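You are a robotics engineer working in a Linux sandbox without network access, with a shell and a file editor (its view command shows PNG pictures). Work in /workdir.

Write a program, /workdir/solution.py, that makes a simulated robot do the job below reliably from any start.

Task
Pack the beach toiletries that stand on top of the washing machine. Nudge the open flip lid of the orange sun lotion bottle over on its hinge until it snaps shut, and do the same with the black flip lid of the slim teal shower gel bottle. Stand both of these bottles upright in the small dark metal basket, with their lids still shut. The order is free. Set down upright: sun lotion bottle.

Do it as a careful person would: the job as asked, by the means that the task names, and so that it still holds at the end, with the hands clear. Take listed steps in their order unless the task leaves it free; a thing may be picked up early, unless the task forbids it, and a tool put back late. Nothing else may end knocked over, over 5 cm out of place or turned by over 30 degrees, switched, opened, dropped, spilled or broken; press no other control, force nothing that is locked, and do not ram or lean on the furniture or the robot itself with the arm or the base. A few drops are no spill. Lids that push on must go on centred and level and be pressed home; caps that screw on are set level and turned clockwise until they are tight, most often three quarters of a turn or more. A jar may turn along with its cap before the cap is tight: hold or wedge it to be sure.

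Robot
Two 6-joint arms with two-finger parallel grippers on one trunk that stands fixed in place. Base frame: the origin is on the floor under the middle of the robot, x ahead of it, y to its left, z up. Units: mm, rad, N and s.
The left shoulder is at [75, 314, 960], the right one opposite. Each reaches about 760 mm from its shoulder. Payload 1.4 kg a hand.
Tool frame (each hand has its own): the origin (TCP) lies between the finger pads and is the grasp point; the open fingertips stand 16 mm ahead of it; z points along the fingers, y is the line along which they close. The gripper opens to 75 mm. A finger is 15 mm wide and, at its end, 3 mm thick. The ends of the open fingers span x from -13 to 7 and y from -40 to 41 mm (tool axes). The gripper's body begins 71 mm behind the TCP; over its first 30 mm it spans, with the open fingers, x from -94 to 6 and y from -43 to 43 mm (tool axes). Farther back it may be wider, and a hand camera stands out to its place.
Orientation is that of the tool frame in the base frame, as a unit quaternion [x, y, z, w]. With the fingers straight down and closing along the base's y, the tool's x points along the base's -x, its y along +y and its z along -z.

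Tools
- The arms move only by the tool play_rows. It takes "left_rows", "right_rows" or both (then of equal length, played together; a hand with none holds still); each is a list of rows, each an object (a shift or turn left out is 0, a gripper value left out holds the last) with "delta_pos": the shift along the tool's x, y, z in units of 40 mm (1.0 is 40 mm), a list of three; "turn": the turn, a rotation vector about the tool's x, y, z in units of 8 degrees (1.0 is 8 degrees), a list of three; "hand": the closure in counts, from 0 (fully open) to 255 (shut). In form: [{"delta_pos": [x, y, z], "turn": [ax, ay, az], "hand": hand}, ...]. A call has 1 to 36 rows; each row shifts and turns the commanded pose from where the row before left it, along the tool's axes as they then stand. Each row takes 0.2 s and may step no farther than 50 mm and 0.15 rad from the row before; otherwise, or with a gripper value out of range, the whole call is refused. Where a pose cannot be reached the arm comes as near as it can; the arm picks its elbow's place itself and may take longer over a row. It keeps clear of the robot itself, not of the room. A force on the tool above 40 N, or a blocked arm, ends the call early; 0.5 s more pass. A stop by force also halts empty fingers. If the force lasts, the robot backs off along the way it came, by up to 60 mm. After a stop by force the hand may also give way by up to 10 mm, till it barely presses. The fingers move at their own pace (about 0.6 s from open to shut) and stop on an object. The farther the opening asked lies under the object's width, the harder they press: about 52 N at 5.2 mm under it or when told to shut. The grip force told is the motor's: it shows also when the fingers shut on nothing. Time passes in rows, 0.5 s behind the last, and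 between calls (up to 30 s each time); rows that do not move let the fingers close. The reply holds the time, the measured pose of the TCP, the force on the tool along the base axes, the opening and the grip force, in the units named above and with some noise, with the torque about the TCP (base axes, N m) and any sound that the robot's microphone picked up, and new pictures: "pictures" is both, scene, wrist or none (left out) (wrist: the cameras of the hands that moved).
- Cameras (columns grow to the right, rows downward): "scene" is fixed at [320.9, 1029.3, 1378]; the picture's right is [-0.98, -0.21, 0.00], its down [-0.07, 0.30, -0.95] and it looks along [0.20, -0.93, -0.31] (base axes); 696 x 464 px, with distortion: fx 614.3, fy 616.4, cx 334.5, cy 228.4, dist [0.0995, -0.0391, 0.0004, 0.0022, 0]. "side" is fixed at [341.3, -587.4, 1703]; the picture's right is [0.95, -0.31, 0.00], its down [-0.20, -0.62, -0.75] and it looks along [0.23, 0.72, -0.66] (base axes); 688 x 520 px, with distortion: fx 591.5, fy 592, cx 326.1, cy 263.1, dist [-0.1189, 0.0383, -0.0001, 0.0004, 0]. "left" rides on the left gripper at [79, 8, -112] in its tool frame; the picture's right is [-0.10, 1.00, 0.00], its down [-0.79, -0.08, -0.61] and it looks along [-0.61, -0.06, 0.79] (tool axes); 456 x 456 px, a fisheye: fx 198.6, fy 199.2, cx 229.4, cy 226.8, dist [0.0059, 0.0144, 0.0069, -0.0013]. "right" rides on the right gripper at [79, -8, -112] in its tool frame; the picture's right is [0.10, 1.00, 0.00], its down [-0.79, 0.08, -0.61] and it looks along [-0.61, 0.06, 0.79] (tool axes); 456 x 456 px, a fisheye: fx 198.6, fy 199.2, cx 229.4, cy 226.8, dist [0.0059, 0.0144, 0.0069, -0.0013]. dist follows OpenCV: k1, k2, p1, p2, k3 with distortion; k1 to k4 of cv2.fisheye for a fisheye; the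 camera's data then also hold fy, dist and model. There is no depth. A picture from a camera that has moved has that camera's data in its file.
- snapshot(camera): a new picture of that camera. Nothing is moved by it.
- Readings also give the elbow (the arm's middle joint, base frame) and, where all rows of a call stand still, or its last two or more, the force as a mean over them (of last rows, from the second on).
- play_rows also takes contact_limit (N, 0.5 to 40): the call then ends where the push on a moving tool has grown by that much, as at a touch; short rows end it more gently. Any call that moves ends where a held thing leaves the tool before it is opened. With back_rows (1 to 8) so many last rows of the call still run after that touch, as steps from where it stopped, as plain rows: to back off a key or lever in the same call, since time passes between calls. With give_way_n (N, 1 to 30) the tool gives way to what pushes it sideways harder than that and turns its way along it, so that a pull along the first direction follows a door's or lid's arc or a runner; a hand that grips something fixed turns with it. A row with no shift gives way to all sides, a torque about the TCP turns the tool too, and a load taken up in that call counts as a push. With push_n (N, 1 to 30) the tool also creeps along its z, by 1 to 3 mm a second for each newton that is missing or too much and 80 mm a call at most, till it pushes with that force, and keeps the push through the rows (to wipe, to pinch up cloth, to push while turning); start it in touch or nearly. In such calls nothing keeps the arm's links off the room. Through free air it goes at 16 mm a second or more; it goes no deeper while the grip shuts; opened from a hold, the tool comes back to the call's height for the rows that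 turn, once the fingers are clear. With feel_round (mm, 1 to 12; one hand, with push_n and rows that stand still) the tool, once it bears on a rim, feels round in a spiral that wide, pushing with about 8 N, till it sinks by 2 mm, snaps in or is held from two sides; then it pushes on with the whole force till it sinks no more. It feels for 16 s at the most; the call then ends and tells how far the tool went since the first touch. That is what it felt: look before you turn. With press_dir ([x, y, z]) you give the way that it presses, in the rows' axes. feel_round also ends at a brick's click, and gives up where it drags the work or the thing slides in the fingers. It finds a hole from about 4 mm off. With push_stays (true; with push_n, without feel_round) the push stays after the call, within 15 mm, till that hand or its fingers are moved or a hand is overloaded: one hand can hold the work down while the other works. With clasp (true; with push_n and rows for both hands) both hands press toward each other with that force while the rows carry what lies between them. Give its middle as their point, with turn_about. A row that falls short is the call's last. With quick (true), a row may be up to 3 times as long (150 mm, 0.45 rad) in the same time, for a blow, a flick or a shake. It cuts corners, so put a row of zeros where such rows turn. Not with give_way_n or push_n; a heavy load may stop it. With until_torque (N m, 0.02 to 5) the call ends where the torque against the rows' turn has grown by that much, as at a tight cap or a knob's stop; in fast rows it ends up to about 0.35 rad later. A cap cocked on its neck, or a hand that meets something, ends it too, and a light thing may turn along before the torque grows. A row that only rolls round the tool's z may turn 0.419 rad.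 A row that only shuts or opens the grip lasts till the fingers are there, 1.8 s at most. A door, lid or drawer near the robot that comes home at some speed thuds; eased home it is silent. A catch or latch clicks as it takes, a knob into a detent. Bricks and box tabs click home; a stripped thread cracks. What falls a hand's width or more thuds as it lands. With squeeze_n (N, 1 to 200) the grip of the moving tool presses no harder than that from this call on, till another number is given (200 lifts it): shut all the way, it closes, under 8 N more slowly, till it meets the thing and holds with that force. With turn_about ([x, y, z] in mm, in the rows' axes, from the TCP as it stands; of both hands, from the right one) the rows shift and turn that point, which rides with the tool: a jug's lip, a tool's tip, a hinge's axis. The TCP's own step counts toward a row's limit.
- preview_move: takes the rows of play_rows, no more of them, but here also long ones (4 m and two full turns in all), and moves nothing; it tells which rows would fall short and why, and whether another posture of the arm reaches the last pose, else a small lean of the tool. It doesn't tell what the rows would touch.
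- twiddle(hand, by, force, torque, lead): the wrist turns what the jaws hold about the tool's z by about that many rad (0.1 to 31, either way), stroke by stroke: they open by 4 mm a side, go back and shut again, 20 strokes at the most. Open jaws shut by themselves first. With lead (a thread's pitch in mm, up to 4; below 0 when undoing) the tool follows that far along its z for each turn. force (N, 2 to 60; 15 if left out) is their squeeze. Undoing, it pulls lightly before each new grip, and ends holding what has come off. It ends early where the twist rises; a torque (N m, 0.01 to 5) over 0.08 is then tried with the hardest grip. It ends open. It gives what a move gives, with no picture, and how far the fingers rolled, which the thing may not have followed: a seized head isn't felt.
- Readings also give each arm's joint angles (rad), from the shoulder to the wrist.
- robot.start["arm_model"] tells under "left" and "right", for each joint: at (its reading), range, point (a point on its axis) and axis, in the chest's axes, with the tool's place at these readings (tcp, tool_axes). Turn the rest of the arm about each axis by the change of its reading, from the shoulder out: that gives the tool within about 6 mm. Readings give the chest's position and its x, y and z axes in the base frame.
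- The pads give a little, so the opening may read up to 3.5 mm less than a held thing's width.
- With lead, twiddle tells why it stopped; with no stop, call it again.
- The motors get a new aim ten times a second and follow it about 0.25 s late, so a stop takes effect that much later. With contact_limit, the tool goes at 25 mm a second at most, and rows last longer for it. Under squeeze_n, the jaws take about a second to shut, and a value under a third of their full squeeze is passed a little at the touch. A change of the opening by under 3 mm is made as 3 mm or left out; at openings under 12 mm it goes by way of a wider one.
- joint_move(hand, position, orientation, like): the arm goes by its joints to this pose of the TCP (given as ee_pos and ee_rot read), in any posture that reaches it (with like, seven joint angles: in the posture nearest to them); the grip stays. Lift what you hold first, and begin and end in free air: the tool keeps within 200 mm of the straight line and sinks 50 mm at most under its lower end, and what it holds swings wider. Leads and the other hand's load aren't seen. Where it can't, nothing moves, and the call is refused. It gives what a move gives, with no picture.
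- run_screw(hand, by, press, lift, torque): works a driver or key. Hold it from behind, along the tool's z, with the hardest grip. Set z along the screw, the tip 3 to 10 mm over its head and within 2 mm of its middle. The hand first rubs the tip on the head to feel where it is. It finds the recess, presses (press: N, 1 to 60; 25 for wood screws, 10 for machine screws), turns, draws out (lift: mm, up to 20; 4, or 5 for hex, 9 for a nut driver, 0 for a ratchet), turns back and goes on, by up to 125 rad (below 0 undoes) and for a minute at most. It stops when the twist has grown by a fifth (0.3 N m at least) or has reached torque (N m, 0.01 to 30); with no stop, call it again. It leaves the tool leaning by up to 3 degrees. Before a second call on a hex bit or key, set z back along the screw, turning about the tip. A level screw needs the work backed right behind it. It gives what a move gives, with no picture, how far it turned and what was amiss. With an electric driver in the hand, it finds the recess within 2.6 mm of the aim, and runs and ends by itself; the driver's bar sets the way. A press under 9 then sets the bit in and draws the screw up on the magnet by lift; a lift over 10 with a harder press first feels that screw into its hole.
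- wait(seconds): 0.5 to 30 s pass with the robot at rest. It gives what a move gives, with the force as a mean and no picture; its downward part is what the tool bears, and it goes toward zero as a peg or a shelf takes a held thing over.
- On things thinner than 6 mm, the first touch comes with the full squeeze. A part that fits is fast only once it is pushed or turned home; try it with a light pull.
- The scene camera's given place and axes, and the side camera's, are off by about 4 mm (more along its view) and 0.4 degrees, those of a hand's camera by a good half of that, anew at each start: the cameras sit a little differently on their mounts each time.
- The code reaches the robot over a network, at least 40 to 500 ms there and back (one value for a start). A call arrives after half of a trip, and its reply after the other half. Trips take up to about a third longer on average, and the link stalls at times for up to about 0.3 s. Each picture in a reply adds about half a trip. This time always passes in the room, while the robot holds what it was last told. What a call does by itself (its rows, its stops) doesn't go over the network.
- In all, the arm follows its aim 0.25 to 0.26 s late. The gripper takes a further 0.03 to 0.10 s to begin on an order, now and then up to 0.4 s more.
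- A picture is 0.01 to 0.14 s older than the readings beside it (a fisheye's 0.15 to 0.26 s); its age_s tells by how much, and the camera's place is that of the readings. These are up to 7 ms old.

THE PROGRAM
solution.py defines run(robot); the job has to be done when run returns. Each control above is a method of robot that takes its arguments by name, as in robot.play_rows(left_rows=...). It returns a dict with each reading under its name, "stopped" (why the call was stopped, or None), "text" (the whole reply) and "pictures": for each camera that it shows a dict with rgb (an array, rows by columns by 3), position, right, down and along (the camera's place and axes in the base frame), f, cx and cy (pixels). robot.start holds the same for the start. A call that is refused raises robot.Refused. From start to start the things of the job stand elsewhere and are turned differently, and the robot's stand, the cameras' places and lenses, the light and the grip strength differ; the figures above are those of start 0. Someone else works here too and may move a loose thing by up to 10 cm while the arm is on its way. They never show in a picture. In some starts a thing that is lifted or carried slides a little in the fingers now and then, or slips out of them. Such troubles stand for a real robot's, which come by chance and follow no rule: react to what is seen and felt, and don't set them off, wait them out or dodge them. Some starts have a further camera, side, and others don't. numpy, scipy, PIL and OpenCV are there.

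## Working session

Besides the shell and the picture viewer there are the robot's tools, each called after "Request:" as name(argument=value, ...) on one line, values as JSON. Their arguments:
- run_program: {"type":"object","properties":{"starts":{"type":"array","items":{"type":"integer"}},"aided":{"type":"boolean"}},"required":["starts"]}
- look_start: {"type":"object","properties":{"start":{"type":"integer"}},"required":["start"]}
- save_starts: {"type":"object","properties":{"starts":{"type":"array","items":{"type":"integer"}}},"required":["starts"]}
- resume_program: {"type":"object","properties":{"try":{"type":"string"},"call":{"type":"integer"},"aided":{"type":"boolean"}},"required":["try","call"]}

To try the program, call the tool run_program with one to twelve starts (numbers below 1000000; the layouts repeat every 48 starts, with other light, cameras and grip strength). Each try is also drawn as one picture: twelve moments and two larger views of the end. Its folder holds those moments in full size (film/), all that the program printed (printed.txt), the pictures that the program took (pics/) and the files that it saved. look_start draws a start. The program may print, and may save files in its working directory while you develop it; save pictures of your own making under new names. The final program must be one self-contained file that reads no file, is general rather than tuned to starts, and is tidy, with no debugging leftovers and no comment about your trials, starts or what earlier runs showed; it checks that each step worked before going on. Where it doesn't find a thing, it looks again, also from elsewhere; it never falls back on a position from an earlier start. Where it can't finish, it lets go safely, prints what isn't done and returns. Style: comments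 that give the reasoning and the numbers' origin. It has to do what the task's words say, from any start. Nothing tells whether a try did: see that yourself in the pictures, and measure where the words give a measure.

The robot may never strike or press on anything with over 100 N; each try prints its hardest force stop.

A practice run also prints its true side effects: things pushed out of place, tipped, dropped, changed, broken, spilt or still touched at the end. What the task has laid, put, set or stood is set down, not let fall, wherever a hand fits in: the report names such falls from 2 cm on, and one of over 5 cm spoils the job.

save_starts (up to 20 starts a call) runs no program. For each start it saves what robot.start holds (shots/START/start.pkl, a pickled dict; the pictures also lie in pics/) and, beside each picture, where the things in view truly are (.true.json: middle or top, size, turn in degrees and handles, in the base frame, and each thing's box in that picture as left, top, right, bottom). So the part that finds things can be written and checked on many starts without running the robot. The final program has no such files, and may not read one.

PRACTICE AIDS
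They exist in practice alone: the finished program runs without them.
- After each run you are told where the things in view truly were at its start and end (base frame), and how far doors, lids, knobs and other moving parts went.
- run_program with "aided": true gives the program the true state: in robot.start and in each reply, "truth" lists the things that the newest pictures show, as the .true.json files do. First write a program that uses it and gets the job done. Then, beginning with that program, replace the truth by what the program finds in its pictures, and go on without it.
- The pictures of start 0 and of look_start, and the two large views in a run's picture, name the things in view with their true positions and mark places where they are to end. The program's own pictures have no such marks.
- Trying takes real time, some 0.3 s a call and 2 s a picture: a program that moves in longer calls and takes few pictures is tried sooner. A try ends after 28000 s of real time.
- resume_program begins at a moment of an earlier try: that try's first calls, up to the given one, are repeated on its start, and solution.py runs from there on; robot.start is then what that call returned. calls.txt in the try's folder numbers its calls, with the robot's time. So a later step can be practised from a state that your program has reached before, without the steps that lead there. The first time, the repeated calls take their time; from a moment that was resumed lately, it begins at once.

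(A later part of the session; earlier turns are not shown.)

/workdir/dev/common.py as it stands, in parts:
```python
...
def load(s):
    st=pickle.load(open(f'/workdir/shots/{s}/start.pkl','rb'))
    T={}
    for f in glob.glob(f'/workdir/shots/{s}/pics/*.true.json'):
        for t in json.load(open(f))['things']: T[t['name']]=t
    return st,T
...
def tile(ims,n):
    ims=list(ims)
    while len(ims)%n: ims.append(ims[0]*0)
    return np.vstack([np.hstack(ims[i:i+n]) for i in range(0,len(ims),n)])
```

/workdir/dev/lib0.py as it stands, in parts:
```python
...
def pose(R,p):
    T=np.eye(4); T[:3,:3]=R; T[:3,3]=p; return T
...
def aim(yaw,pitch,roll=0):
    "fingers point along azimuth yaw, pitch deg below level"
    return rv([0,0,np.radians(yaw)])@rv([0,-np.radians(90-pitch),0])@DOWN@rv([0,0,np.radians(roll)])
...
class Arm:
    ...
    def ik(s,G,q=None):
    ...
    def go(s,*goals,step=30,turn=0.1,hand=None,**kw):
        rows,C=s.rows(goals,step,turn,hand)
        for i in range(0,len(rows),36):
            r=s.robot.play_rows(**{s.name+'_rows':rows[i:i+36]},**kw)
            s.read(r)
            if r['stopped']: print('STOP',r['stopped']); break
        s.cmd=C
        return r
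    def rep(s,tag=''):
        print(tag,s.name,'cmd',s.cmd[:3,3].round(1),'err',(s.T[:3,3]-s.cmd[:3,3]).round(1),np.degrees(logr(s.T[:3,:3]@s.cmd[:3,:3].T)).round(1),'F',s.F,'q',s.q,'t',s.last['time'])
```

```bash
cd /workdir; ls runs runs/003_start4 runs/003_start4/*/; cut -c1-230 runs/003_start4/printed.txt | grep -v '^left_\|^right_\|^chest' | head -70; head -5 runs/003_start4/calls.txt
```

```text
runs:
003_start4

runs/003_start4:
calls.txt
film
film.png
pics
printed.txt
solution.py

runs/003_start4/film/:
00_0s.png
01_7s.png
02_14s.png
03_17s.png
04_22s.png
05_27s.png
06_33s.png
07_38s.png
08_44s.png
09_49s.png
10_54s.png
11_57s.png

runs/003_start4/pics/:
000_left.json
000_left.png
000_right.json
000_right.png
000_scene.json
000_scene.png
000_side.json
000_side.png
013_scene.json
013_scene.png
014_side.json
014_side.png
015_left.json
015_left.png
016_right.json
016_right.png
048_left.json
048_left.png
048_scene.json
048_scene.png
050_left.json
050_left.png
050_scene.json
050_scene.png
/workdir/runs/003_start4 ['.link', 'solution.py', 'printed.txt', 'pics']
dict_keys(['stopped', 'text', 'time', 'left_ee_pos', 'left_ee_rot', 'left_contact_force', 'left_wrist_torque', 'left_gripper_width', 'left_grasp_force', 'left_joint angles', 'left_elbow', 'right_ee_pos', 'right_ee_rot', 'right_con
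zero left cmd [397.4 300.1 884.5] err [ 0.  -0.2  0. ] [0. 0. 0.] F [-0.6 -0.7  0.7] q [ 0.005  0.468  1.628  1.045  1.58  -0.005] t 1.0
zero left cmd [397.4 300.1 884.5] err [ 0.  -0.2  0. ] [0. 0. 0.] F [-0.1  0.3 -0.4] q [ 0.005  0.468  1.628  1.045  1.58  -0.005] t 2.0
time: 2.0
left joints allow a turn about the tool's z of: [2.094, -2.094]
dict_keys(['stopped', 'text', 'time', 'left_ee_pos', 'left_ee_rot', 'left_contact_force', 'left_mean force', 'left_wrist_torque', 'left_gripper_width', 'left_grasp_force', 'left_joint angles', 'left_elbow', 'right_ee_pos', 'right_
up left cmd [ 330.  300. 1000.] err [-0.7  0.5 -4.6] [ 0.   0.7 -0.1] F [ 0.3 -0.6 -1.3] q [ 0.005  0.168  1.585  1.4    1.58  -0.007] t 3.9
fwd left cmd [ 380.  300. 1080.] err [ 0.9 -0.8  1.4] [-0.1  0.3 -0.1] F [ 2.  -0.1  4.2] q [ 2.000e-03 -5.200e-01  2.126e+00  4.940e-01  1.569e+00  2.000e-03] t 7.0
zero left cmd [ 380.  300. 1080.] err [ 1.1 -0.8  0.6] [-0.   0.3 -0.2] F [ 2.3 -0.1  1.7] q [ 2.000e-03 -5.200e-01  2.129e+00  4.920e-01  1.571e+00  0.000e+00] t 8.1
zero left cmd [ 380.  300. 1080.] err [ 1.1 -0.8  0.5] [-0.   0.3 -0.2] F [1.8 1.3 2.5] q [ 2.000e-03 -5.200e-01  2.129e+00  4.920e-01  1.571e+00  0.000e+00] t 9.2
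fk [-0.05573567  0.18639126 -0.32366937] [0.04871828 0.12810516 0.04831858]
up right cmd [ 330. -300. 1000.] err [ 1.   0.1 -6.8] [-0.1  0.8  0. ] F [ 0.6 -0.3 -2. ] q [-0.003  0.178  1.581  1.398  1.564 -0.002] t 11.1
fwd right cmd [ 380. -300. 1080.] err [0.7 0.7 1. ] [ 0.1  0.4 -0.1] F [ 2.2 -1.3  3.1] q [ 0.003 -0.52   2.126  0.496  1.576  0.003] t 14.2
zero right cmd [ 380. -300. 1080.] err [0.7 0.6 0.9] [-0.   0.4  0. ] F [ 2.1 -0.1  2.4] q [ 0.003 -0.52   2.126  0.494  1.574  0.003] t 15.3
zero right cmd [ 380. -300. 1080.] err [0.7 0.6 0.8] [-0.   0.4  0. ] F [ 1.1 -0.7  1.9] q [ 0.003 -0.52   2.128  0.494  1.574  0.003] t 16.4
fk [ 0.11883125 -0.08524403 -0.54057433] [ 0.05389016  0.02042565 -0.07643274]
taken dict_keys(['stopped', 'text', 'taken', 'truth', 'pictures'])
taken
(0, 0, 2) left cmd [ 380.  300. 1082.] err [ 0.9 -0.8 -1.9] [-0.   0.4 -0.2] F [0.7 0.2 0.2] q [ 2.000e-03 -5.200e-01  2.129e+00  4.920e-01  1.571e+00  0.000e+00] t 19.8
(0, 0, 4) left cmd [ 380.  300. 1084.] err [ 0.9 -0.8 -3.8] [-0.   0.4 -0.2] F [ 0.5 -0.6 -2.1] q [ 2.000e-03 -5.200e-01  2.129e+00  4.920e-01  1.571e+00  0.000e+00] t 20.9
(0, 0, 6) left cmd [ 380.  300. 1086.] err [ 0.4 -0.5 -4.8] [-0.1  0.4 -0.1] F [ 1.  -0.2 -2.9] q [ 2.000e-03 -5.200e-01  2.124e+00  4.970e-01  1.571e+00  0.000e+00] t 21.9
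(0, 0, 10) left cmd [ 380.  300. 1090.] err [ 0.3 -0.1 -3.3] [-0.1  0.1 -0.1] F [-0.8 -1.  -2.3] q [ 0.    -0.52   2.107  0.511  1.569  0.   ] t 23.0
(0, 0, 20) left cmd [ 380.  300. 1100.] err [-1.4 -1.3 -0.4] [-0.  -0.3 -0.2] F [-1.4  0.  -3.5] q [ 0.003 -0.52   2.059  0.55   1.571  0.   ] t 24.1
(0, 0, 18) left cmd [ 380.  300. 1098.] err [-1.3 -1.3  1.7] [-0.  -0.3 -0.2] F [-1.1  0.4 -1.1] q [ 0.003 -0.52   2.059  0.55   1.571  0.   ] t 25.2
(0, 0, 16) left cmd [ 380.  300. 1096.] err [-1.2 -1.5  3.4] [-0.1 -0.3 -0.3] F [0.  0.9 1.4] q [ 0.003 -0.52   2.059  0.55   1.571  0.   ] t 26.3
(0, 0, 14) left cmd [ 380.  300. 1094.] err [-1.2 -1.6  2.4] [-0.1 -0.  -0.3] F [0.5 0.4 1.9] q [ 0.005 -0.52   2.068  0.545  1.571  0.   ] t 27.4
(0, 0, 10) left cmd [ 380.  300. 1090.] err [-0.4 -1.6  3. ] [-0.1 -0.  -0.3] F [0.4 1.2 1.5] q [ 0.005 -0.518  2.082  0.531  1.571  0.   ] t 28.5
(0, 0, 0) left cmd [ 380.  300. 1080.] err [ 0.2 -0.9 -0.1] [-0.   0.5 -0.2] F [ 3.  -0.2  3. ] q [ 2.000e-03 -5.220e-01  2.129e+00  4.960e-01  1.571e+00  0.000e+00] t 29.6
(0, 2, 0) left cmd [ 380.  302. 1080.] err [-0.5 -1.4 -0.8] [-0.2  0.5  0. ] F [ 1.  -1.4  1.3] q [-0.003 -0.525  2.135  0.494  1.567  0.   ] t 30.6
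(0, 4, 0) left cmd [ 380.  304. 1080.] err [-0.3 -0.1 -0.5] [-0.2  0.4  0.3] F [ 0.6 -1.5  1.2] q [-0.019 -0.525  2.135  0.492  1.555 -0.005] t 31.7
(0, 6, 0) left cmd [ 380.  306. 1080.] err [-0.2 -0.6 -0.7] [-0.2  0.4  0.3] F [ 0.7 -1.4  0.8] q [-0.028 -0.525  2.135  0.492  1.548 -0.009] t 32.8
(0, 10, 0) left cmd [ 380.  310. 1080.] err [-0.5 -0.5 -0.8] [-0.2  0.4  0.1] F [-0.2 -2.3 -0.4] q [-0.049 -0.525  2.135  0.492  1.529 -0.019] t 33.9
(0, 8, 0) left cmd [ 380.  308. 1080.] err [-0.5  0.5 -0.7] [-0.3  0.4  0.1] F [ 1.  -0.5  1.2] q [-0.045 -0.525  2.135  0.492  1.531 -0.017] t 35.0
(0, 6, 0) left cmd [ 380.  306. 1080.] err [-0.4  0.4 -0.6] [-0.2  0.4 -0.3] F [0.5 1.1 1. ] q [-0.037 -0.525  2.135  0.492  1.534 -0.017] t 36.1
(0, 4, 0) left cmd [ 380.  304. 1080.] err [-0.5  0.3 -0.6] [-0.   0.4 -0.4] F [0.2 1.2 1.1] q [-0.026 -0.525  2.135  0.492  1.541 -0.016] t 37.2
(0, 0, 0) left cmd [ 380.  300. 1080.] err [-0.3  0.6 -0.6] [-0.   0.4 -0.4] F [1.  1.4 1.6] q [-0.007 -0.525  2.135  0.492  1.559 -0.007] t 38.2
(2, 0, 0) left cmd [ 382.  300. 1080.] err [-2.3 -0.2 -0.7] [ 0.   0.4 -0.5] F [-0.5  2.3 -1. ] q [-0.005 -0.525  2.135  0.492  1.56  -0.007] t 39.4
(4, 0, 0) left cmd [ 384.  300. 1080.] err [-2.9 -0.6 -2.3] [ 0.   0.7 -0.5] F [-0.5  1.6 -1.9] q [-2.000e-03 -5.180e-01  2.135e+00  4.890e-01  1.562e+00 -5.000e-03] t 40.5
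(6, 0, 0) left cmd [ 386.  300. 1080.] err [-2.8 -0.4 -3.3] [-0.   0.7 -0.4] F [-1.8  0.1 -1.7] q [-2.000e-03 -5.100e-01  2.135e+00  4.820e-01  1.562e+00 -5.000e-03] t 41.5
(10, 0, 0) left cmd [ 390.  300. 1080.] err [-3.5 -0.3 -4.5] [-0.   1.  -0.4] F [-2.5 -1.1 -1.3] q [-0.003 -0.494  2.128  0.478  1.562 -0.005] t 42.6
(8, 0, 0) left cmd [ 388.  300. 1080.] err [-1.5 -0.5 -4.3] [-0.   1.  -0.4] F [-0.4  0.9 -1.9] q [-0.003 -0.494  2.128  0.478  1.562 -0.005] t 43.7
(6, 0, 0) left cmd [ 386.  300. 1080.] err [-0.2 -0.6 -3. ] [-0.   0.7 -0.4] F [1.4 1.1 0. ] q [-2.000e-03 -4.990e-01  2.128e+00  4.780e-01  1.562e+00 -5.000e-03] t 44.8
(4, 0, 0) left cmd [ 384.  300. 1080.] err [ 0.6 -0.7 -0.3] [-0.   0.3 -0.4] F [3.4 0.6 4.2] q [-2.000e-03 -5.080e-01  2.128e+00  4.780e-01  1.564e+00 -5.000e-03] t 45.9
(0, 0, 0) left cmd [ 380.  300. 1080.] err [ 2.1 -0.5  2.6] [-0.  -0.4 -0.4] F [ 2.2 -0.1  2.5] q [-2.000e-03 -5.250e-01  2.133e+00  4.800e-01  1.564e+00 -3.000e-03] t 47.0
far left cmd [ 560.  300. 1120.] err [ 0.4 -0.2 -0.4] [ 0.2 -0.3 -0. ] F [-8.6 -1.1 -6.2] q [ 0.002  0.183  1.398  0.51   1.574 -0.002] t 49.3
time: 49.3
left joints allow a turn about the tool's z of: [2.094, -2.094]
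left hand would fall short: row 4, 5, 6, 7, 8 (row 4: the arm is stretched; short by 8.0 mm and 0.0 rad; no clear posture reaches the last pose from here)
far left cmd [ 560.  300. 1160.] err [ 4.4  0.1 -2.6] [-0.5  0.7  0.2] F [ 4.4 -0.5  3.2] q [ 0.12   0.134  1.442  0.534  1.672 -1.501] t 54.1
time: 56.4
1 1.0 s play_rows
2 2.0 s play_rows
3 3.9 s play_rows
4 7.0 s play_rows
5 8.1 s play_rows
```

View /workdir/runs/003_start4/film.png

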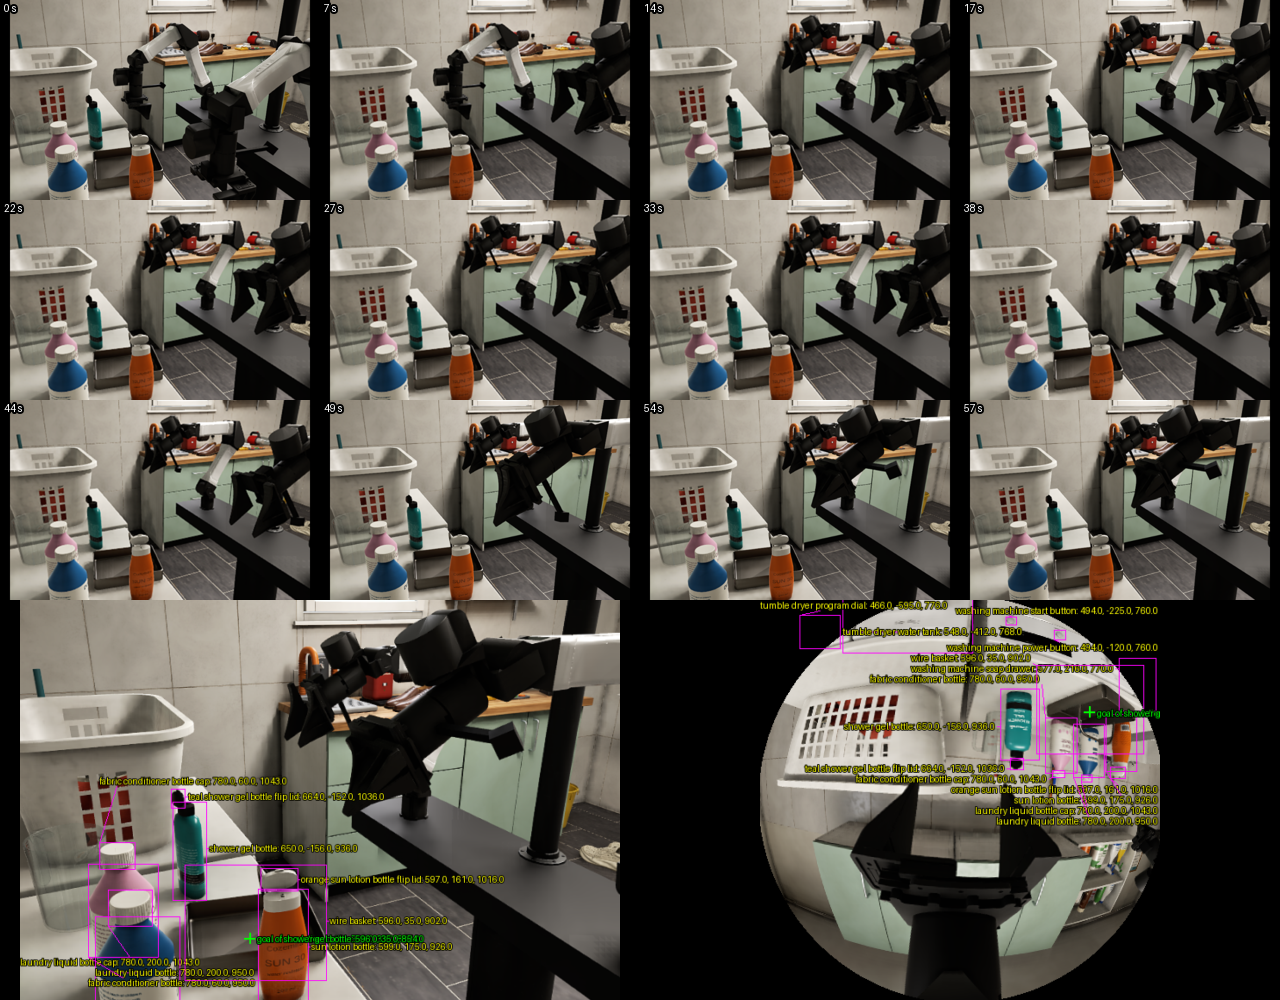

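```bash
cd /workdir; python3 -c "
import cv2,numpy as np
d='runs/003_start4/pics/'
a=[cv2.resize(cv2.imread(d+n),None,fx=2,fy=2,interpolation=cv2.INTER_CUBIC)[::-1,::-1] for n in ('015_left.png','048_left.png')]
g=lambda im:(255*(im/255.)**0.5).astype('uint8')
b=[cv2.resize(g(cv2.imread(d+n)[0:330,300:696]),(912,760),interpolation=cv2.INTER_CUBIC) for n in ('048_scene.png','050_scene.png')]
cv2.imwrite('dev/m1.png',np.vstack([np.hstack(a),np.hstack(b)]))
"; cat runs/003_start4/pics/048_left.json
```

```text
{"position": [424.0, 307.9, 1106.6], "right": [0.0472, 0.9951, 0.0862], "down": [-0.1421, -0.0787, 0.9867], "along": [0.9888, -0.0589, 0.1377], "f": 198.6, "cx": 229.4, "cy": 226.8, "fy": 199.2, "dist": [0.0059, 0.0144, 0.0069, -0.0013], "model": "fisheye", "age_s": 0.212}
```

View /workdir/dev/m1.png

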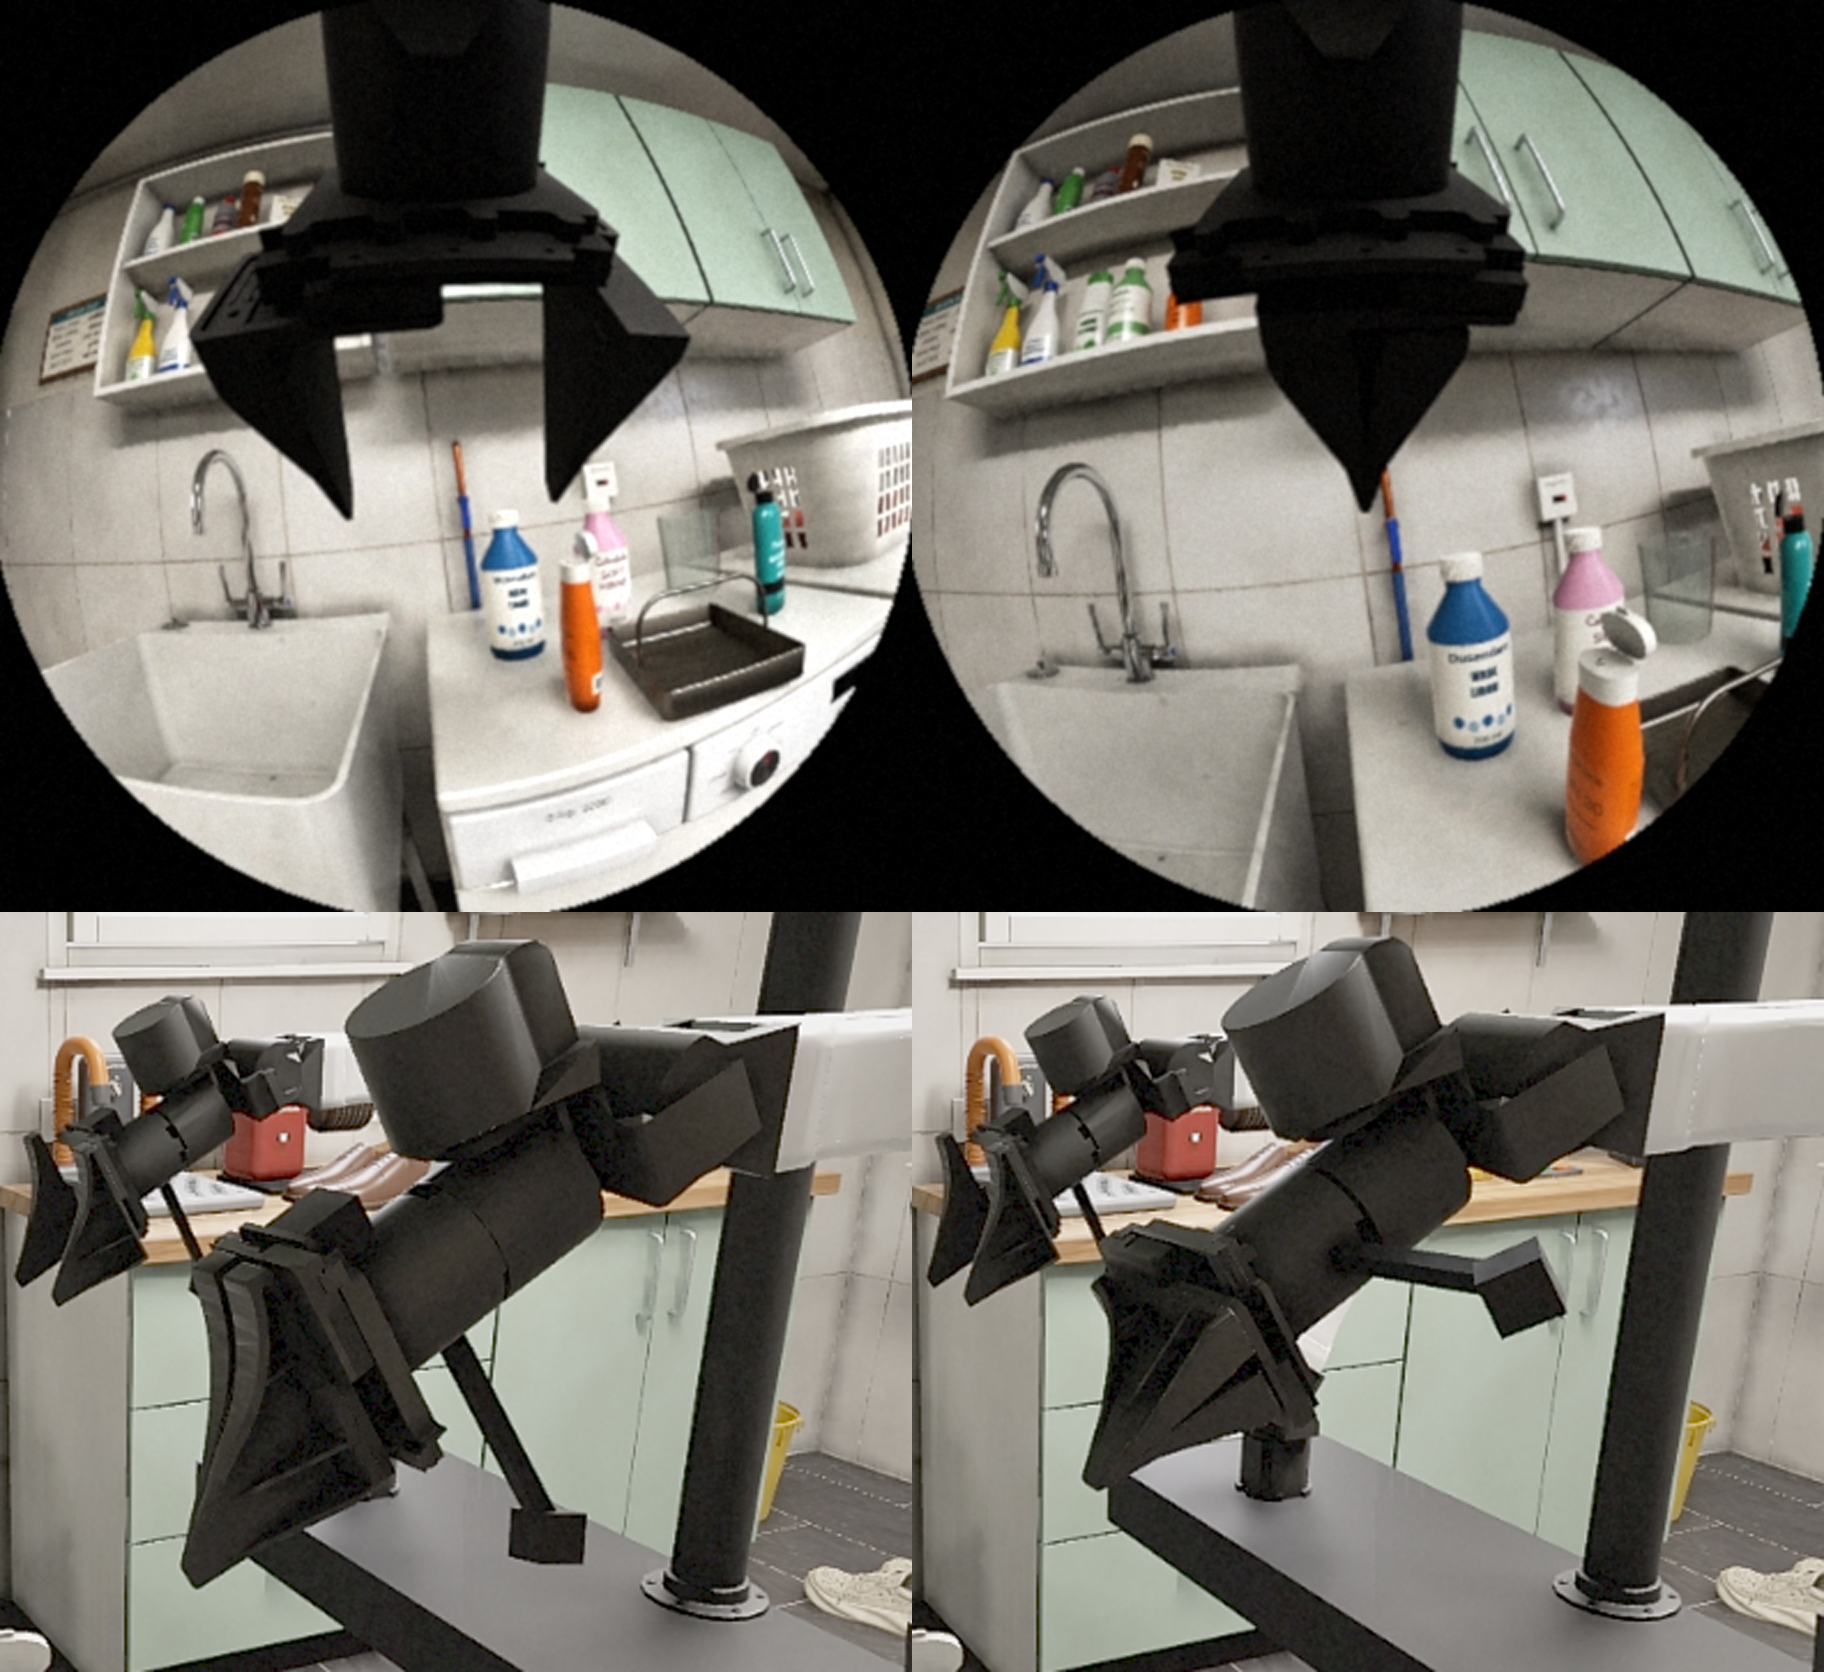

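```bash
cd /workdir; cat > dev/e2.py <<'E'
def things(r): return {t['name']:t for t in (r['truth']['things'] if isinstance(r['truth'],dict) and 'things' in r['truth'] else r['truth'])}
def run(robot):
    L=Arm(robot,'left');R=Arm(robot,'right')
    print(str(robot.start['truth'])[:600])
    log=[robot.start]
    T=things(robot.start)
    for A,y in((L,300),(R,-300)):
        p=A.cmd[:3,3]
        A.go(pose(A.cmd[:3,:3],[300,p[1],1000]),pose(aim(0,30),[380,y,1100]))
    for A,sg,n in((L,1,'sun lotion bottle'),(R,-1,'shower gel bottle')):
        c=np.array(T[n]['centre']); top=T[n]['foot_top_z'][1]
        yaw=np.degrees(np.arctan2(c[1]-300*sg,c[0]-60))
        for dy,pitch,roll,back,up in [(0,30,0,160,60),(0,30,0,80,60),(0,30,0,30,60),(0,30,0,0,50),(0,45,0,20,60),(0,15,0,20,80),(25,30,0,20,60),(-25,30,0,20,60),(-25,30,0,120,60),(0,30,30,120,60),(0,30,-30,120,60),(25,30,0,120,60),(0,30,0,120,0),(0,30,0,160,60)]:
            a=np.radians(yaw+dy)
            G=pose(aim(yaw+dy,pitch,roll),[c[0]-back*np.cos(a),c[1]-back*np.sin(a),top+up])
            if A.ik(G)[1]>1: print('no',dy,pitch); continue
            A.go(G); r=robot.snapshot(camera=A.name); A.rep()
            d=dict(A.last); d.update(r); d['hand']=A.name; log.append(d)
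        A.go(pose(aim(0,30),[380,300*sg,1100]))
    print(str(r['truth'])[:600])
    pickle.dump(log,open('log.pkl','wb'))
E
cat dev/lib0.py dev/e2.py > solution.py
```

```text
(no output)
```

Request:
run_program(starts=[4], aided=true)

```text
start 4: the program ran to its end; ended at 79 s after 58 calls; force stops 0; side effects: none; picture: runs/004_start4/film.png
truly, at the start (base frame, mm): orange sun lotion bottle flip lid middle [597.0, 161.0, 1016.0], turned to 80.0 degrees (shut 0.0, open 150.0); teal shower gel bottle flip lid middle [664.0, -152.0, 1036.0], turned to 80.0 degrees (shut 0.0, open 150.0); sun lotion bottle middle [599.0, 175.0, 926.0], turned 173.0 degrees; top basket top [596.0, 35.0, 854.0], turned -100.0 degrees; shower gel bottle middle [650.0, -156.0, 936.0], turned -72.0 degrees; washing machine start button middle [494.0, -225.0, 760.0], slid to -0.0 (shut 0.0, open 2.0); tumble dryer water tank middle [548.0, -412.0, 768.0], slid to 0.0 (shut 0.0, open 200.0); washing machine soap drawer middle [577.0, 216.0, 770.0], slid to 0.0 (shut 0.0, open 200.0); washing machine power button middle [494.0, -120.0, 760.0], slid to -0.0 (shut 0.0, open 2.0); washing machine program dial middle [486.0, 35.0, 776.0], turned to 0.0 degrees (shut 0.0, open 315.0); tumble dryer program dial middle [466.0, -595.0, 776.0], turned to 0.0 degrees (shut 0.0, open 315.0); wire basket middle [596.0, 35.0, 902.0], turned -100.0 degrees; laundry liquid bottle middle [780.0, 200.0, 950.0], turned -90.0 degrees; laundry liquid bottle cap middle [780.0, 200.0, 1043.0], turned -90.0 degrees; t-shirt middle [767.0, -554.0, 880.0], its own corners [[713.0, -399.0, 858.0], [829.0, -392.0, 855.0], [685.0, -499.0, 856.0], [851.0, -496.0, 861.0]], 26%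 lying open
truly, at the end (base frame, mm): orange sun lotion bottle flip lid middle [597.0, 161.0, 1016.0], turned to 80.0 degrees (shut 0.0, open 150.0); teal shower gel bottle flip lid middle [664.0, -152.0, 1036.0], turned to 80.0 degrees (shut 0.0, open 150.0); sun lotion bottle middle [599.0, 175.0, 926.0], turned 173.0 degrees; top basket top [596.0, 35.0, 854.0], turned -100.0 degrees; shower gel bottle middle [650.0, -156.0, 936.0], turned -72.0 degrees; washing machine start button middle [494.0, -225.0, 760.0], slid to -0.0 (shut 0.0, open 2.0); washing machine soap drawer middle [577.0, 216.0, 770.0], slid to 0.0 (shut 0.0, open 200.0); tumble dryer water tank middle [548.0, -412.0, 768.0], slid to 0.0 (shut 0.0, open 200.0); washing machine power button middle [494.0, -120.0, 760.0], slid to -0.0 (shut 0.0, open 2.0); wire basket middle [596.0, 35.0, 902.0], turned -100.0 degrees; laundry liquid bottle cap middle [780.0, 200.0, 1043.0], turned -90.0 degrees; washing machine program dial middle [486.0, 35.0, 776.0], turned to 0.0 degrees (shut 0.0, open 315.0); laundry liquid bottle middle [780.0, 200.0, 950.0], turned -90.0 degrees
truly, parts that move: orange sun lotion bottle flip lid turns from 0 (shut) to 150 (open) degrees: 80 at the start, 80 to 80 on the way, 80 at the end; teal shower gel bottle flip lid turns from 0 (shut) to 150 (open) degrees: 80 at the start, 80 to 80 on the way, 80 at the end; washing machine start button slides from 0 (shut) to 2 (open) mm: -0 at the start, -0 to -0 on the way, -0 at the end; tumble dryer water tank slides from 0 (shut) to 200 (open) mm: 0 at the start, 0 to 0 on the way, 0 at the end; washing machine soap drawer slides from 0 (shut) to 200 (open) mm: 0 at the start, 0 to 0 on the way, 0 at the end; washing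 machine power button slides from 0 (shut) to 2 (open) mm: -0 at the start, -0 to -0 on the way, -0 at the end; washing machine program dial turns from 0 (shut) to 315 (open) degrees: 0 at the start, 0 to 0 on the way, 0 at the end; tumble dryer program dial turns from 0 (shut) to 315 (open) degrees: 0 at the start, 0 to 0 on the way, 0 at the end
[-1.1  1.3 -4.1] q [ 0.236 -0.246  2.058  0.295  1.58   0.007] t 42.2
 right cmd [ 494.6 -193.9 1082. ] err [-5.2 -4.1 -2.3] [-0.2  0.6 -0.7] F [-5.6 -2.4 -3.6] q [ 0.234 -0.056  1.803  0.358  1.574  0.002] t 46.7
 right cmd [ 572.3 -175.  1082. ] err [ 0.2 -2.6  0.7] [ 0.1 -0.3 -0.4] F [-8.6 -2.3 -3.5] q [0.236 0.264 1.449 0.377 1.574 0.002] t 48.8
 right cmd [ 620.9 -163.1 1082. ] err [-1.5 -2.6  2.3] [ 0.1 -0.5 -0.4] F [-9.6 -2.4 -5.8] q [0.236 0.473 1.154 0.461 1.574 0.002] t 50.6
 right cmd [ 650. -156. 1072.] err [-1.7 -2.1  2.2] [ 0.1 -0.5 -0.4] F [-11.9  -3.2  -5.2] q [0.237 0.613 0.979 0.496 1.574 0.002] t 52.5
no 0 45
 right cmd [ 630.6 -160.7 1102. ] err [ 2.2 -1.4 -4.8] [-0.2  0.5 -0.1] F [7.  1.6 2.3] q [ 0.237  0.377  1.44   0.024  1.571 -0.002] t 54.6
 right cmd [ 634.4 -168.5 1082. ] err [-3.5  2.9  3.6] [ 0.1 -0.4 -0.3] F [-2.5  1.4 -1.7] q [ 0.122  0.632  0.881  0.648  1.1   -0.297] t 57.3
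 right cmd [ 630.4 -152.1 1082. ] err [-2.2 -2.1  1.3] [ 0.1 -0.2  0.2] F [-8.6 -5.3 -5.1] q [0.361 0.634 0.881 0.649 2.042 0.3  ] t 60.6
 right cmd [ 532.3 -132.5 1082. ] err [ 2.1 -0.5 -3.1] [-0.2  0.8  0.4] F [7.4 3.6 3.3] q [0.492 0.29  1.388 0.548 2.149 0.387] t 62.8
 right cmd [ 533.4 -184.5 1082. ] err [-0.2  2.  -3.2] [-0.2  0.8  0.1] F [6.2 1.7 2.9] q [0.183 0.112 1.649 0.347 1.522 0.492] t 65.3
 right cmd [ 533.4 -184.5 1082. ] err [ 0.2 -0.1 -3.4] [0.2 0.4 0. ] F [ 1.9 -0.9 -0.2] q [ 0.298  0.106  1.663  0.332  1.621 -0.489] t 69.0
 right cmd [ 556.4 -231.1 1082. ] err [-2.8  1.3  0.2] [-0.2 -0.2  0.1] F [-7.8  0.9 -4.6] q [-0.014  0.264  1.417  0.532  0.988 -0.396] t 71.6
 right cmd [ 533.4 -184.5 1022. ] err [ 1.4 -1.2 -2.1] [-0.2  0.7  0. ] F [6.9 0.2 1.8] q [ 0.236  0.134  1.841  0.131  1.567 -0.003] t 74.0
 right cmd [ 494.6 -193.9 1082. ] err [ 1.2  0.9 -6.3] [-0.2  0.4  0. ] F [ 0.  -1.8 -4.3] q [ 0.241 -0.03   1.796  0.339  1.573  0.   ] t 76.1
[{'name': 'orange sun lotion bottle flip lid', 'centre': [597.0, 161.0, 1016.0], 'handles': [[598.0, 163.0, 1030.0]], 'moves': 'turns', 'axis': [0.99, -0.12, 0.0], 'pivot': [597.0, 162.0, 1002.0], 'now': 80.0, 'shut_open': [0.0, 150.0]}, {'name': 'teal shower gel bottle flip lid', 'centre': [664.0, -152.0, 1036.0], 'handles': [[661.0, -152.0, 1050.0]], 'moves': 'turns', 'axis': [-0.3, 0.95, 0.0], 'pivot': [662.0, -152.0, 1022.0], 'now': 80.0, 'shut_open': [0.0, 150.0]}, {'name': 'sun lotion bottle', 'centre': [599.0, 175.0, 926.0], 'size': [66.0, 36.0, 152.0], 'yaw': 173.0, 'tilt': 0, 'foot_to
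```

```bash
cd /workdir; ls runs/004_start4/pics | head -20; python3 -c "
import pickle,cv2,numpy as np,sys
sys.path.insert(0,'dev')
from common import *
log=pickle.load(open('runs/004_start4/log.pkl','rb'))
for t in log[2]['truth']: print(t)
ims=[np.ascontiguousarray(d['pictures'][d['hand']]['rgb'][::-1,::-1,::-1]) for d in log[1:]]
cv2.imwrite('dev/m1.png',tile([ims[i] for i in (0,1,2,3,4,6,7,12,14,15,16,17)],4))
"
```

```text
000_left.json
000_left.png
000_right.json
000_right.png
000_scene.json
000_scene.png
000_side.json
000_side.png
005_left.json
005_left.png
007_left.json
007_left.png
010_left.json
010_left.png
012_left.json
012_left.png
014_left.json
014_left.png
017_left.json
017_left.png
{'name': 'orange sun lotion bottle flip lid', 'centre': [597.0, 161.0, 1016.0], 'handles': [[598.0, 163.0, 1030.0]], 'moves': 'turns', 'axis': [0.99, -0.12, 0.0], 'pivot': [597.0, 162.0, 1002.0], 'now': 80.0, 'shut_open': [0.0, 150.0]}
{'name': 'teal shower gel bottle flip lid', 'centre': [664.0, -152.0, 1036.0], 'handles': [[661.0, -152.0, 1050.0]], 'moves': 'turns', 'axis': [-0.3, 0.95, 0.0], 'pivot': [662.0, -152.0, 1022.0], 'now': 80.0, 'shut_open': [0.0, 150.0]}
{'name': 'sun lotion bottle', 'centre': [599.0, 175.0, 926.0], 'size': [66.0, 36.0, 152.0], 'yaw': 173.0, 'tilt': 0, 'foot_top_z': [850.0, 1001.0]}
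{'name': 'top basket', 'top': [596.0, 35.0, 854.0], 'size': [154.0, 194.0], 'yaw': -100.0}
{'name': 'shower gel bottle', 'centre': [650.0, -156.0, 936.0], 'size': [66.0, 36.0, 172.0], 'yaw': -72.0, 'tilt': 0, 'foot_top_z': [850.0, 1022.0]}
{'name': 'laundry liquid bottle cap', 'centre': [780.0, 200.0, 1043.0], 'size': [41.0, 40.0, 20.0], 'yaw': -90.0, 'tilt': 0, 'foot_top_z': [1033.0, 1053.0]}
{'name': 'wire basket', 'centre': [596.0, 35.0, 902.0], 'size': [163.0, 200.0, 103.0], 'yaw': -100.0, 'tilt': 0, 'foot_top_z': [850.0, 953.0]}
{'name': 'laundry liquid bottle', 'centre': [780.0, 200.0, 950.0], 'size': [80.0, 77.0, 200.0], 'yaw': -90.0, 'tilt': 0, 'foot_top_z': [850.0, 1050.0]}
{'name': 'washing machine soap drawer', 'centre': [577.0, 216.0, 770.0], 'handles': [[472.0, 220.0, 751.0]], 'moves': 'slides', 'axis': [-1.0, 0.0, 0.0], 'now': 0.0, 'shut_open': [0.0, 200.0]}
{'name': 'fabric conditioner bottle cap', 'centre': [780.0, 60.0, 1043.0], 'size': [41.0, 40.0, 20.0], 'yaw': -90.0, 'tilt': 0, 'foot_top_z': [1033.0, 1053.0]}
{'name': 'fabric conditioner bottle', 'centre': [780.0, 60.0, 950.0], 'size': [80.0, 77.0, 200.0], 'yaw': -90.0, 'tilt': 0, 'foot_top_z': [850.0, 1050.0]}
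{'name': 'washing machine program dial', 'centre': [486.0, 35.0, 776.0], 'handles': [[484.0, 35.0, 776.0]], 'moves': 'turns', 'axis': [1.0, 0.0, 0.0], 'pivot': [496.0, 35.0, 776.0], 'now': 0.0, 'shut_open': [0.0, 315.0]}
{'name': 'washing machine start button', 'centre': [494.0, -225.0, 760.0], 'handles': [[492.0, -225.0, 760.0]], 'moves': 'slides', 'axis': [1.0, 0.0, 0.0], 'now': -0.0, 'shut_open': [0.0, 2.0]}
{'name': 'tumble dryer water tank', 'centre': [548.0, -412.0, 768.0], 'handles': [[452.0, -410.0, 751.0]], 'moves': 'slides', 'axis': [-1.0, 0.0, 0.0], 'now': 0.0, 'shut_open': [0.0, 200.0]}
{'name': 'washing machine power button', 'centre': [494.0, -120.0, 760.0], 'handles': [[492.0, -120.0, 760.0]], 'moves': 'slides', 'axis': [1.0, 0.0, 0.0], 'now': -0.0, 'shut_open': [0.0, 2.0]}
```

View /workdir/dev/m1.png

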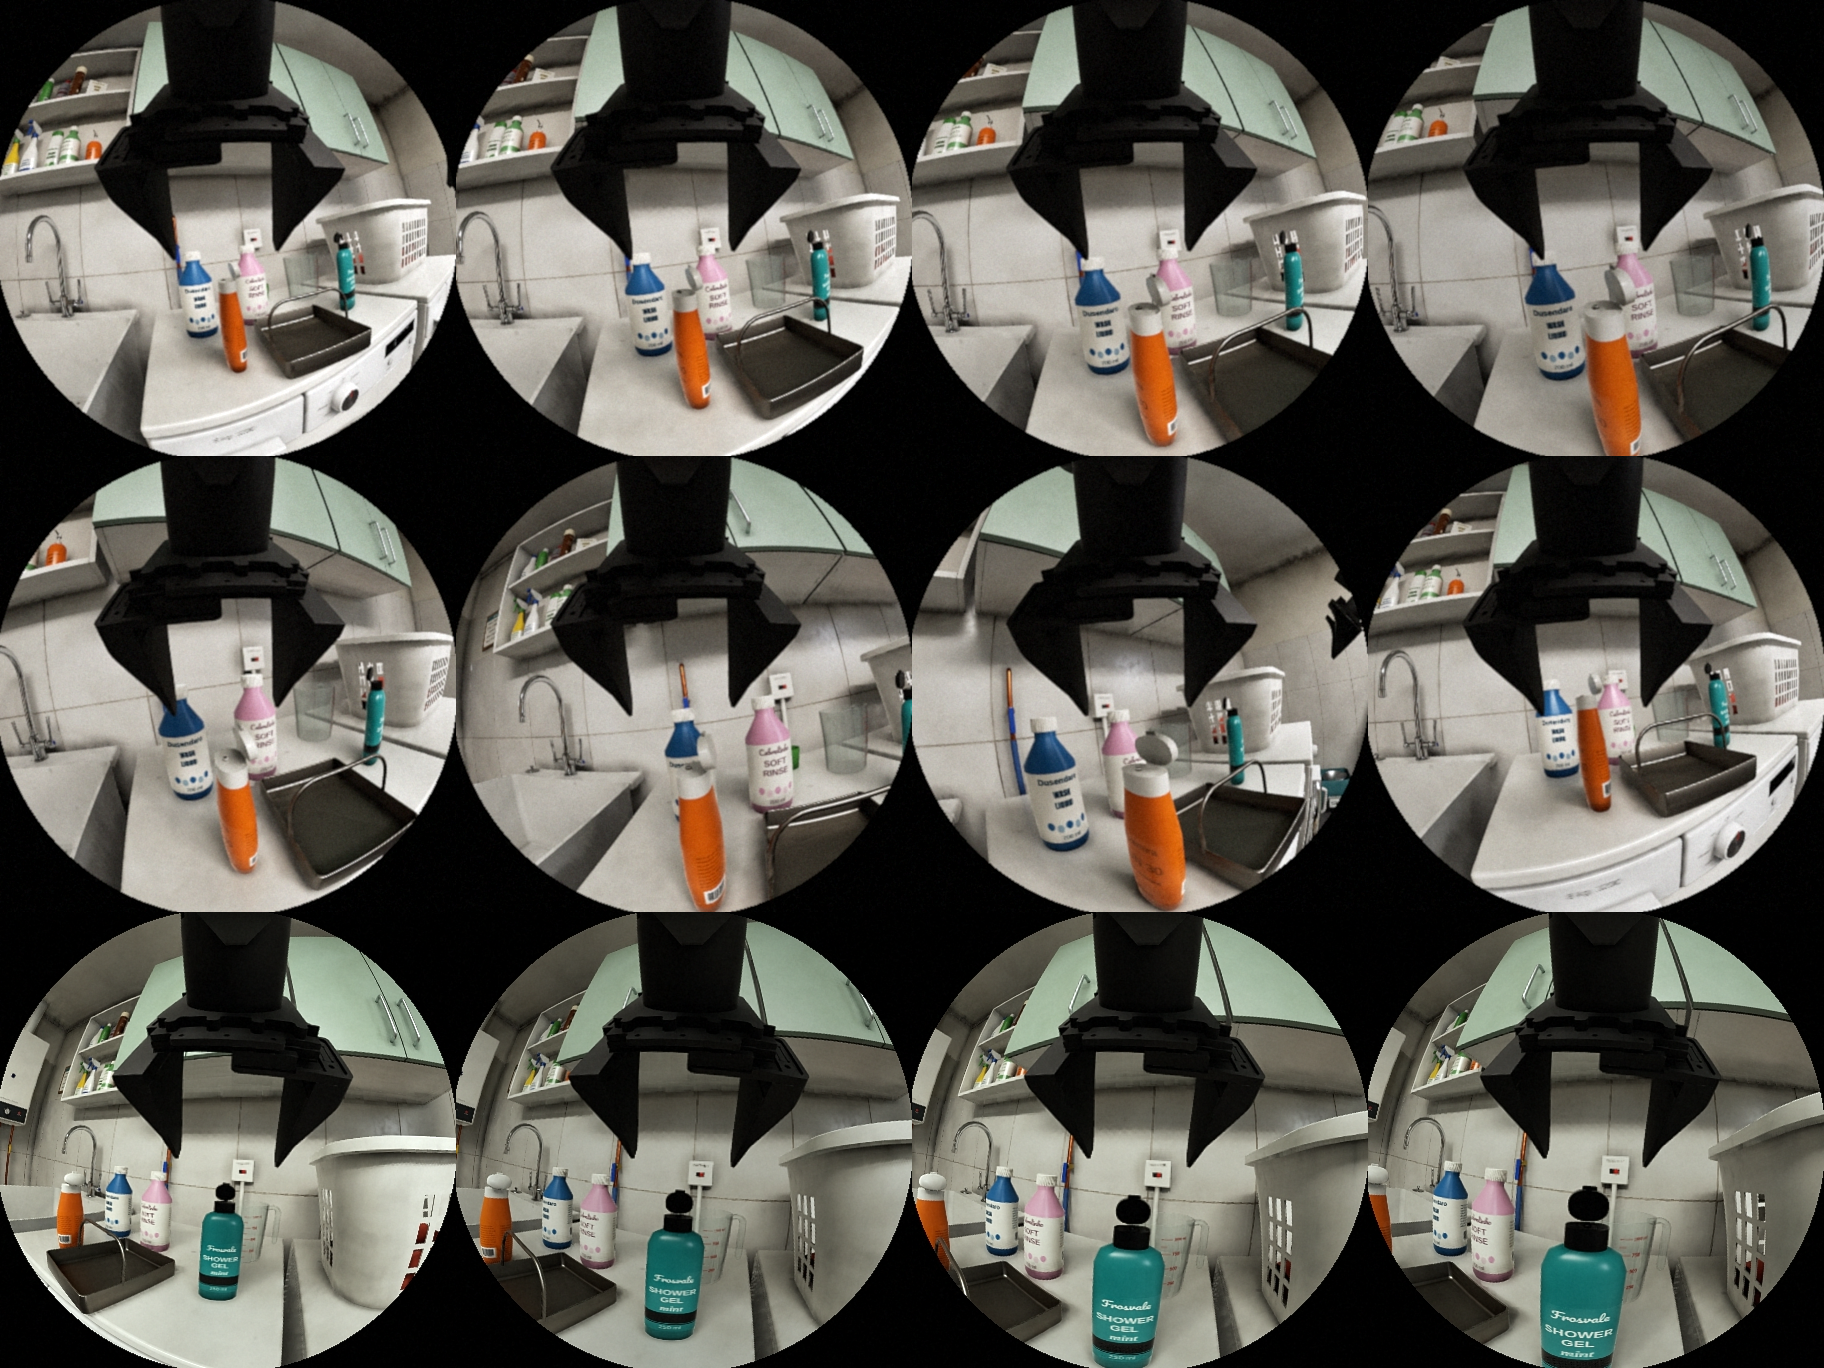

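```bash
cd /workdir; cat > dev/e3.py <<'E'
def things(r): return {t['name']:t for t in r['truth']}
def run(robot):
    L=Arm(robot,'left');R=Arm(robot,'right')
    T=things(robot.start)
    for A,y in((L,300),(R,-300)):
        p=A.cmd[:3,3]
        A.go(pose(A.cmd[:3,:3],[300,p[1],1000]),pose(aim(0,30),[380,y,1100]),hand=255)
    for A,sg,n,ln in((L,1,'sun lotion bottle','orange sun lotion bottle flip lid'),(R,-1,'shower gel bottle','teal shower gel bottle flip lid')):
        c=np.array(T[n]['centre']); top=T[n]['foot_top_z'][1]; c[2]=top
        yaw=np.degrees(np.arctan2(c[1]-300*sg,c[0]-60))
        a=np.radians(T[n]['yaw']); h=np.array([-np.sin(a),np.cos(a),0])
        Rr=aim(yaw,30); tip=np.array([5,0,8.])
        def G(s,z): return pose(Rr,c+h*s+[0,0,z]-Rr@tip)
        def rep(tag):
            r=A.last;t=things(r); p=A.T[:3,3]+A.T[:3,:3]@tip-c
            print(tag,'tip s %.1f z %.1f'%(p@h,p[2]),'F',A.F,'lid',t[ln]['now'],'b',t[n]['centre'],t[n]['tilt'],t[n]['yaw'],[l for l in r['text'].split('\n') if 'sound' in l or 'hear' in l],r['stopped'])
        A.go(G(40,70)); A.go(G(40,22)); A.go(A.cmd,pictures='wrist'); rep('start')
        for s in (32,28,24,20,16,12,8,4,0,-3):
            A.go(G(s,22),pictures='wrist' if s in(20,8,-3) else 'none'); rep(s)
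        for z in (18,14,10,6,2,-2,-6,-10,-15,-20,-25):
            A.go(G(-3,z),pictures='wrist' if z in(10,-2,-25) else 'none'); rep(z)
            if things(A.last)[ln]['now']<1: print(A.last['text']);break
        A.go(G(-3,60),step=10); A.go(A.cmd,pictures='wrist'); rep('up')
        A.go(pose(aim(0,30),[380,300*sg,1100]))
E
cat dev/lib0.py dev/e3.py > solution.py
```

```text
(no output)
```

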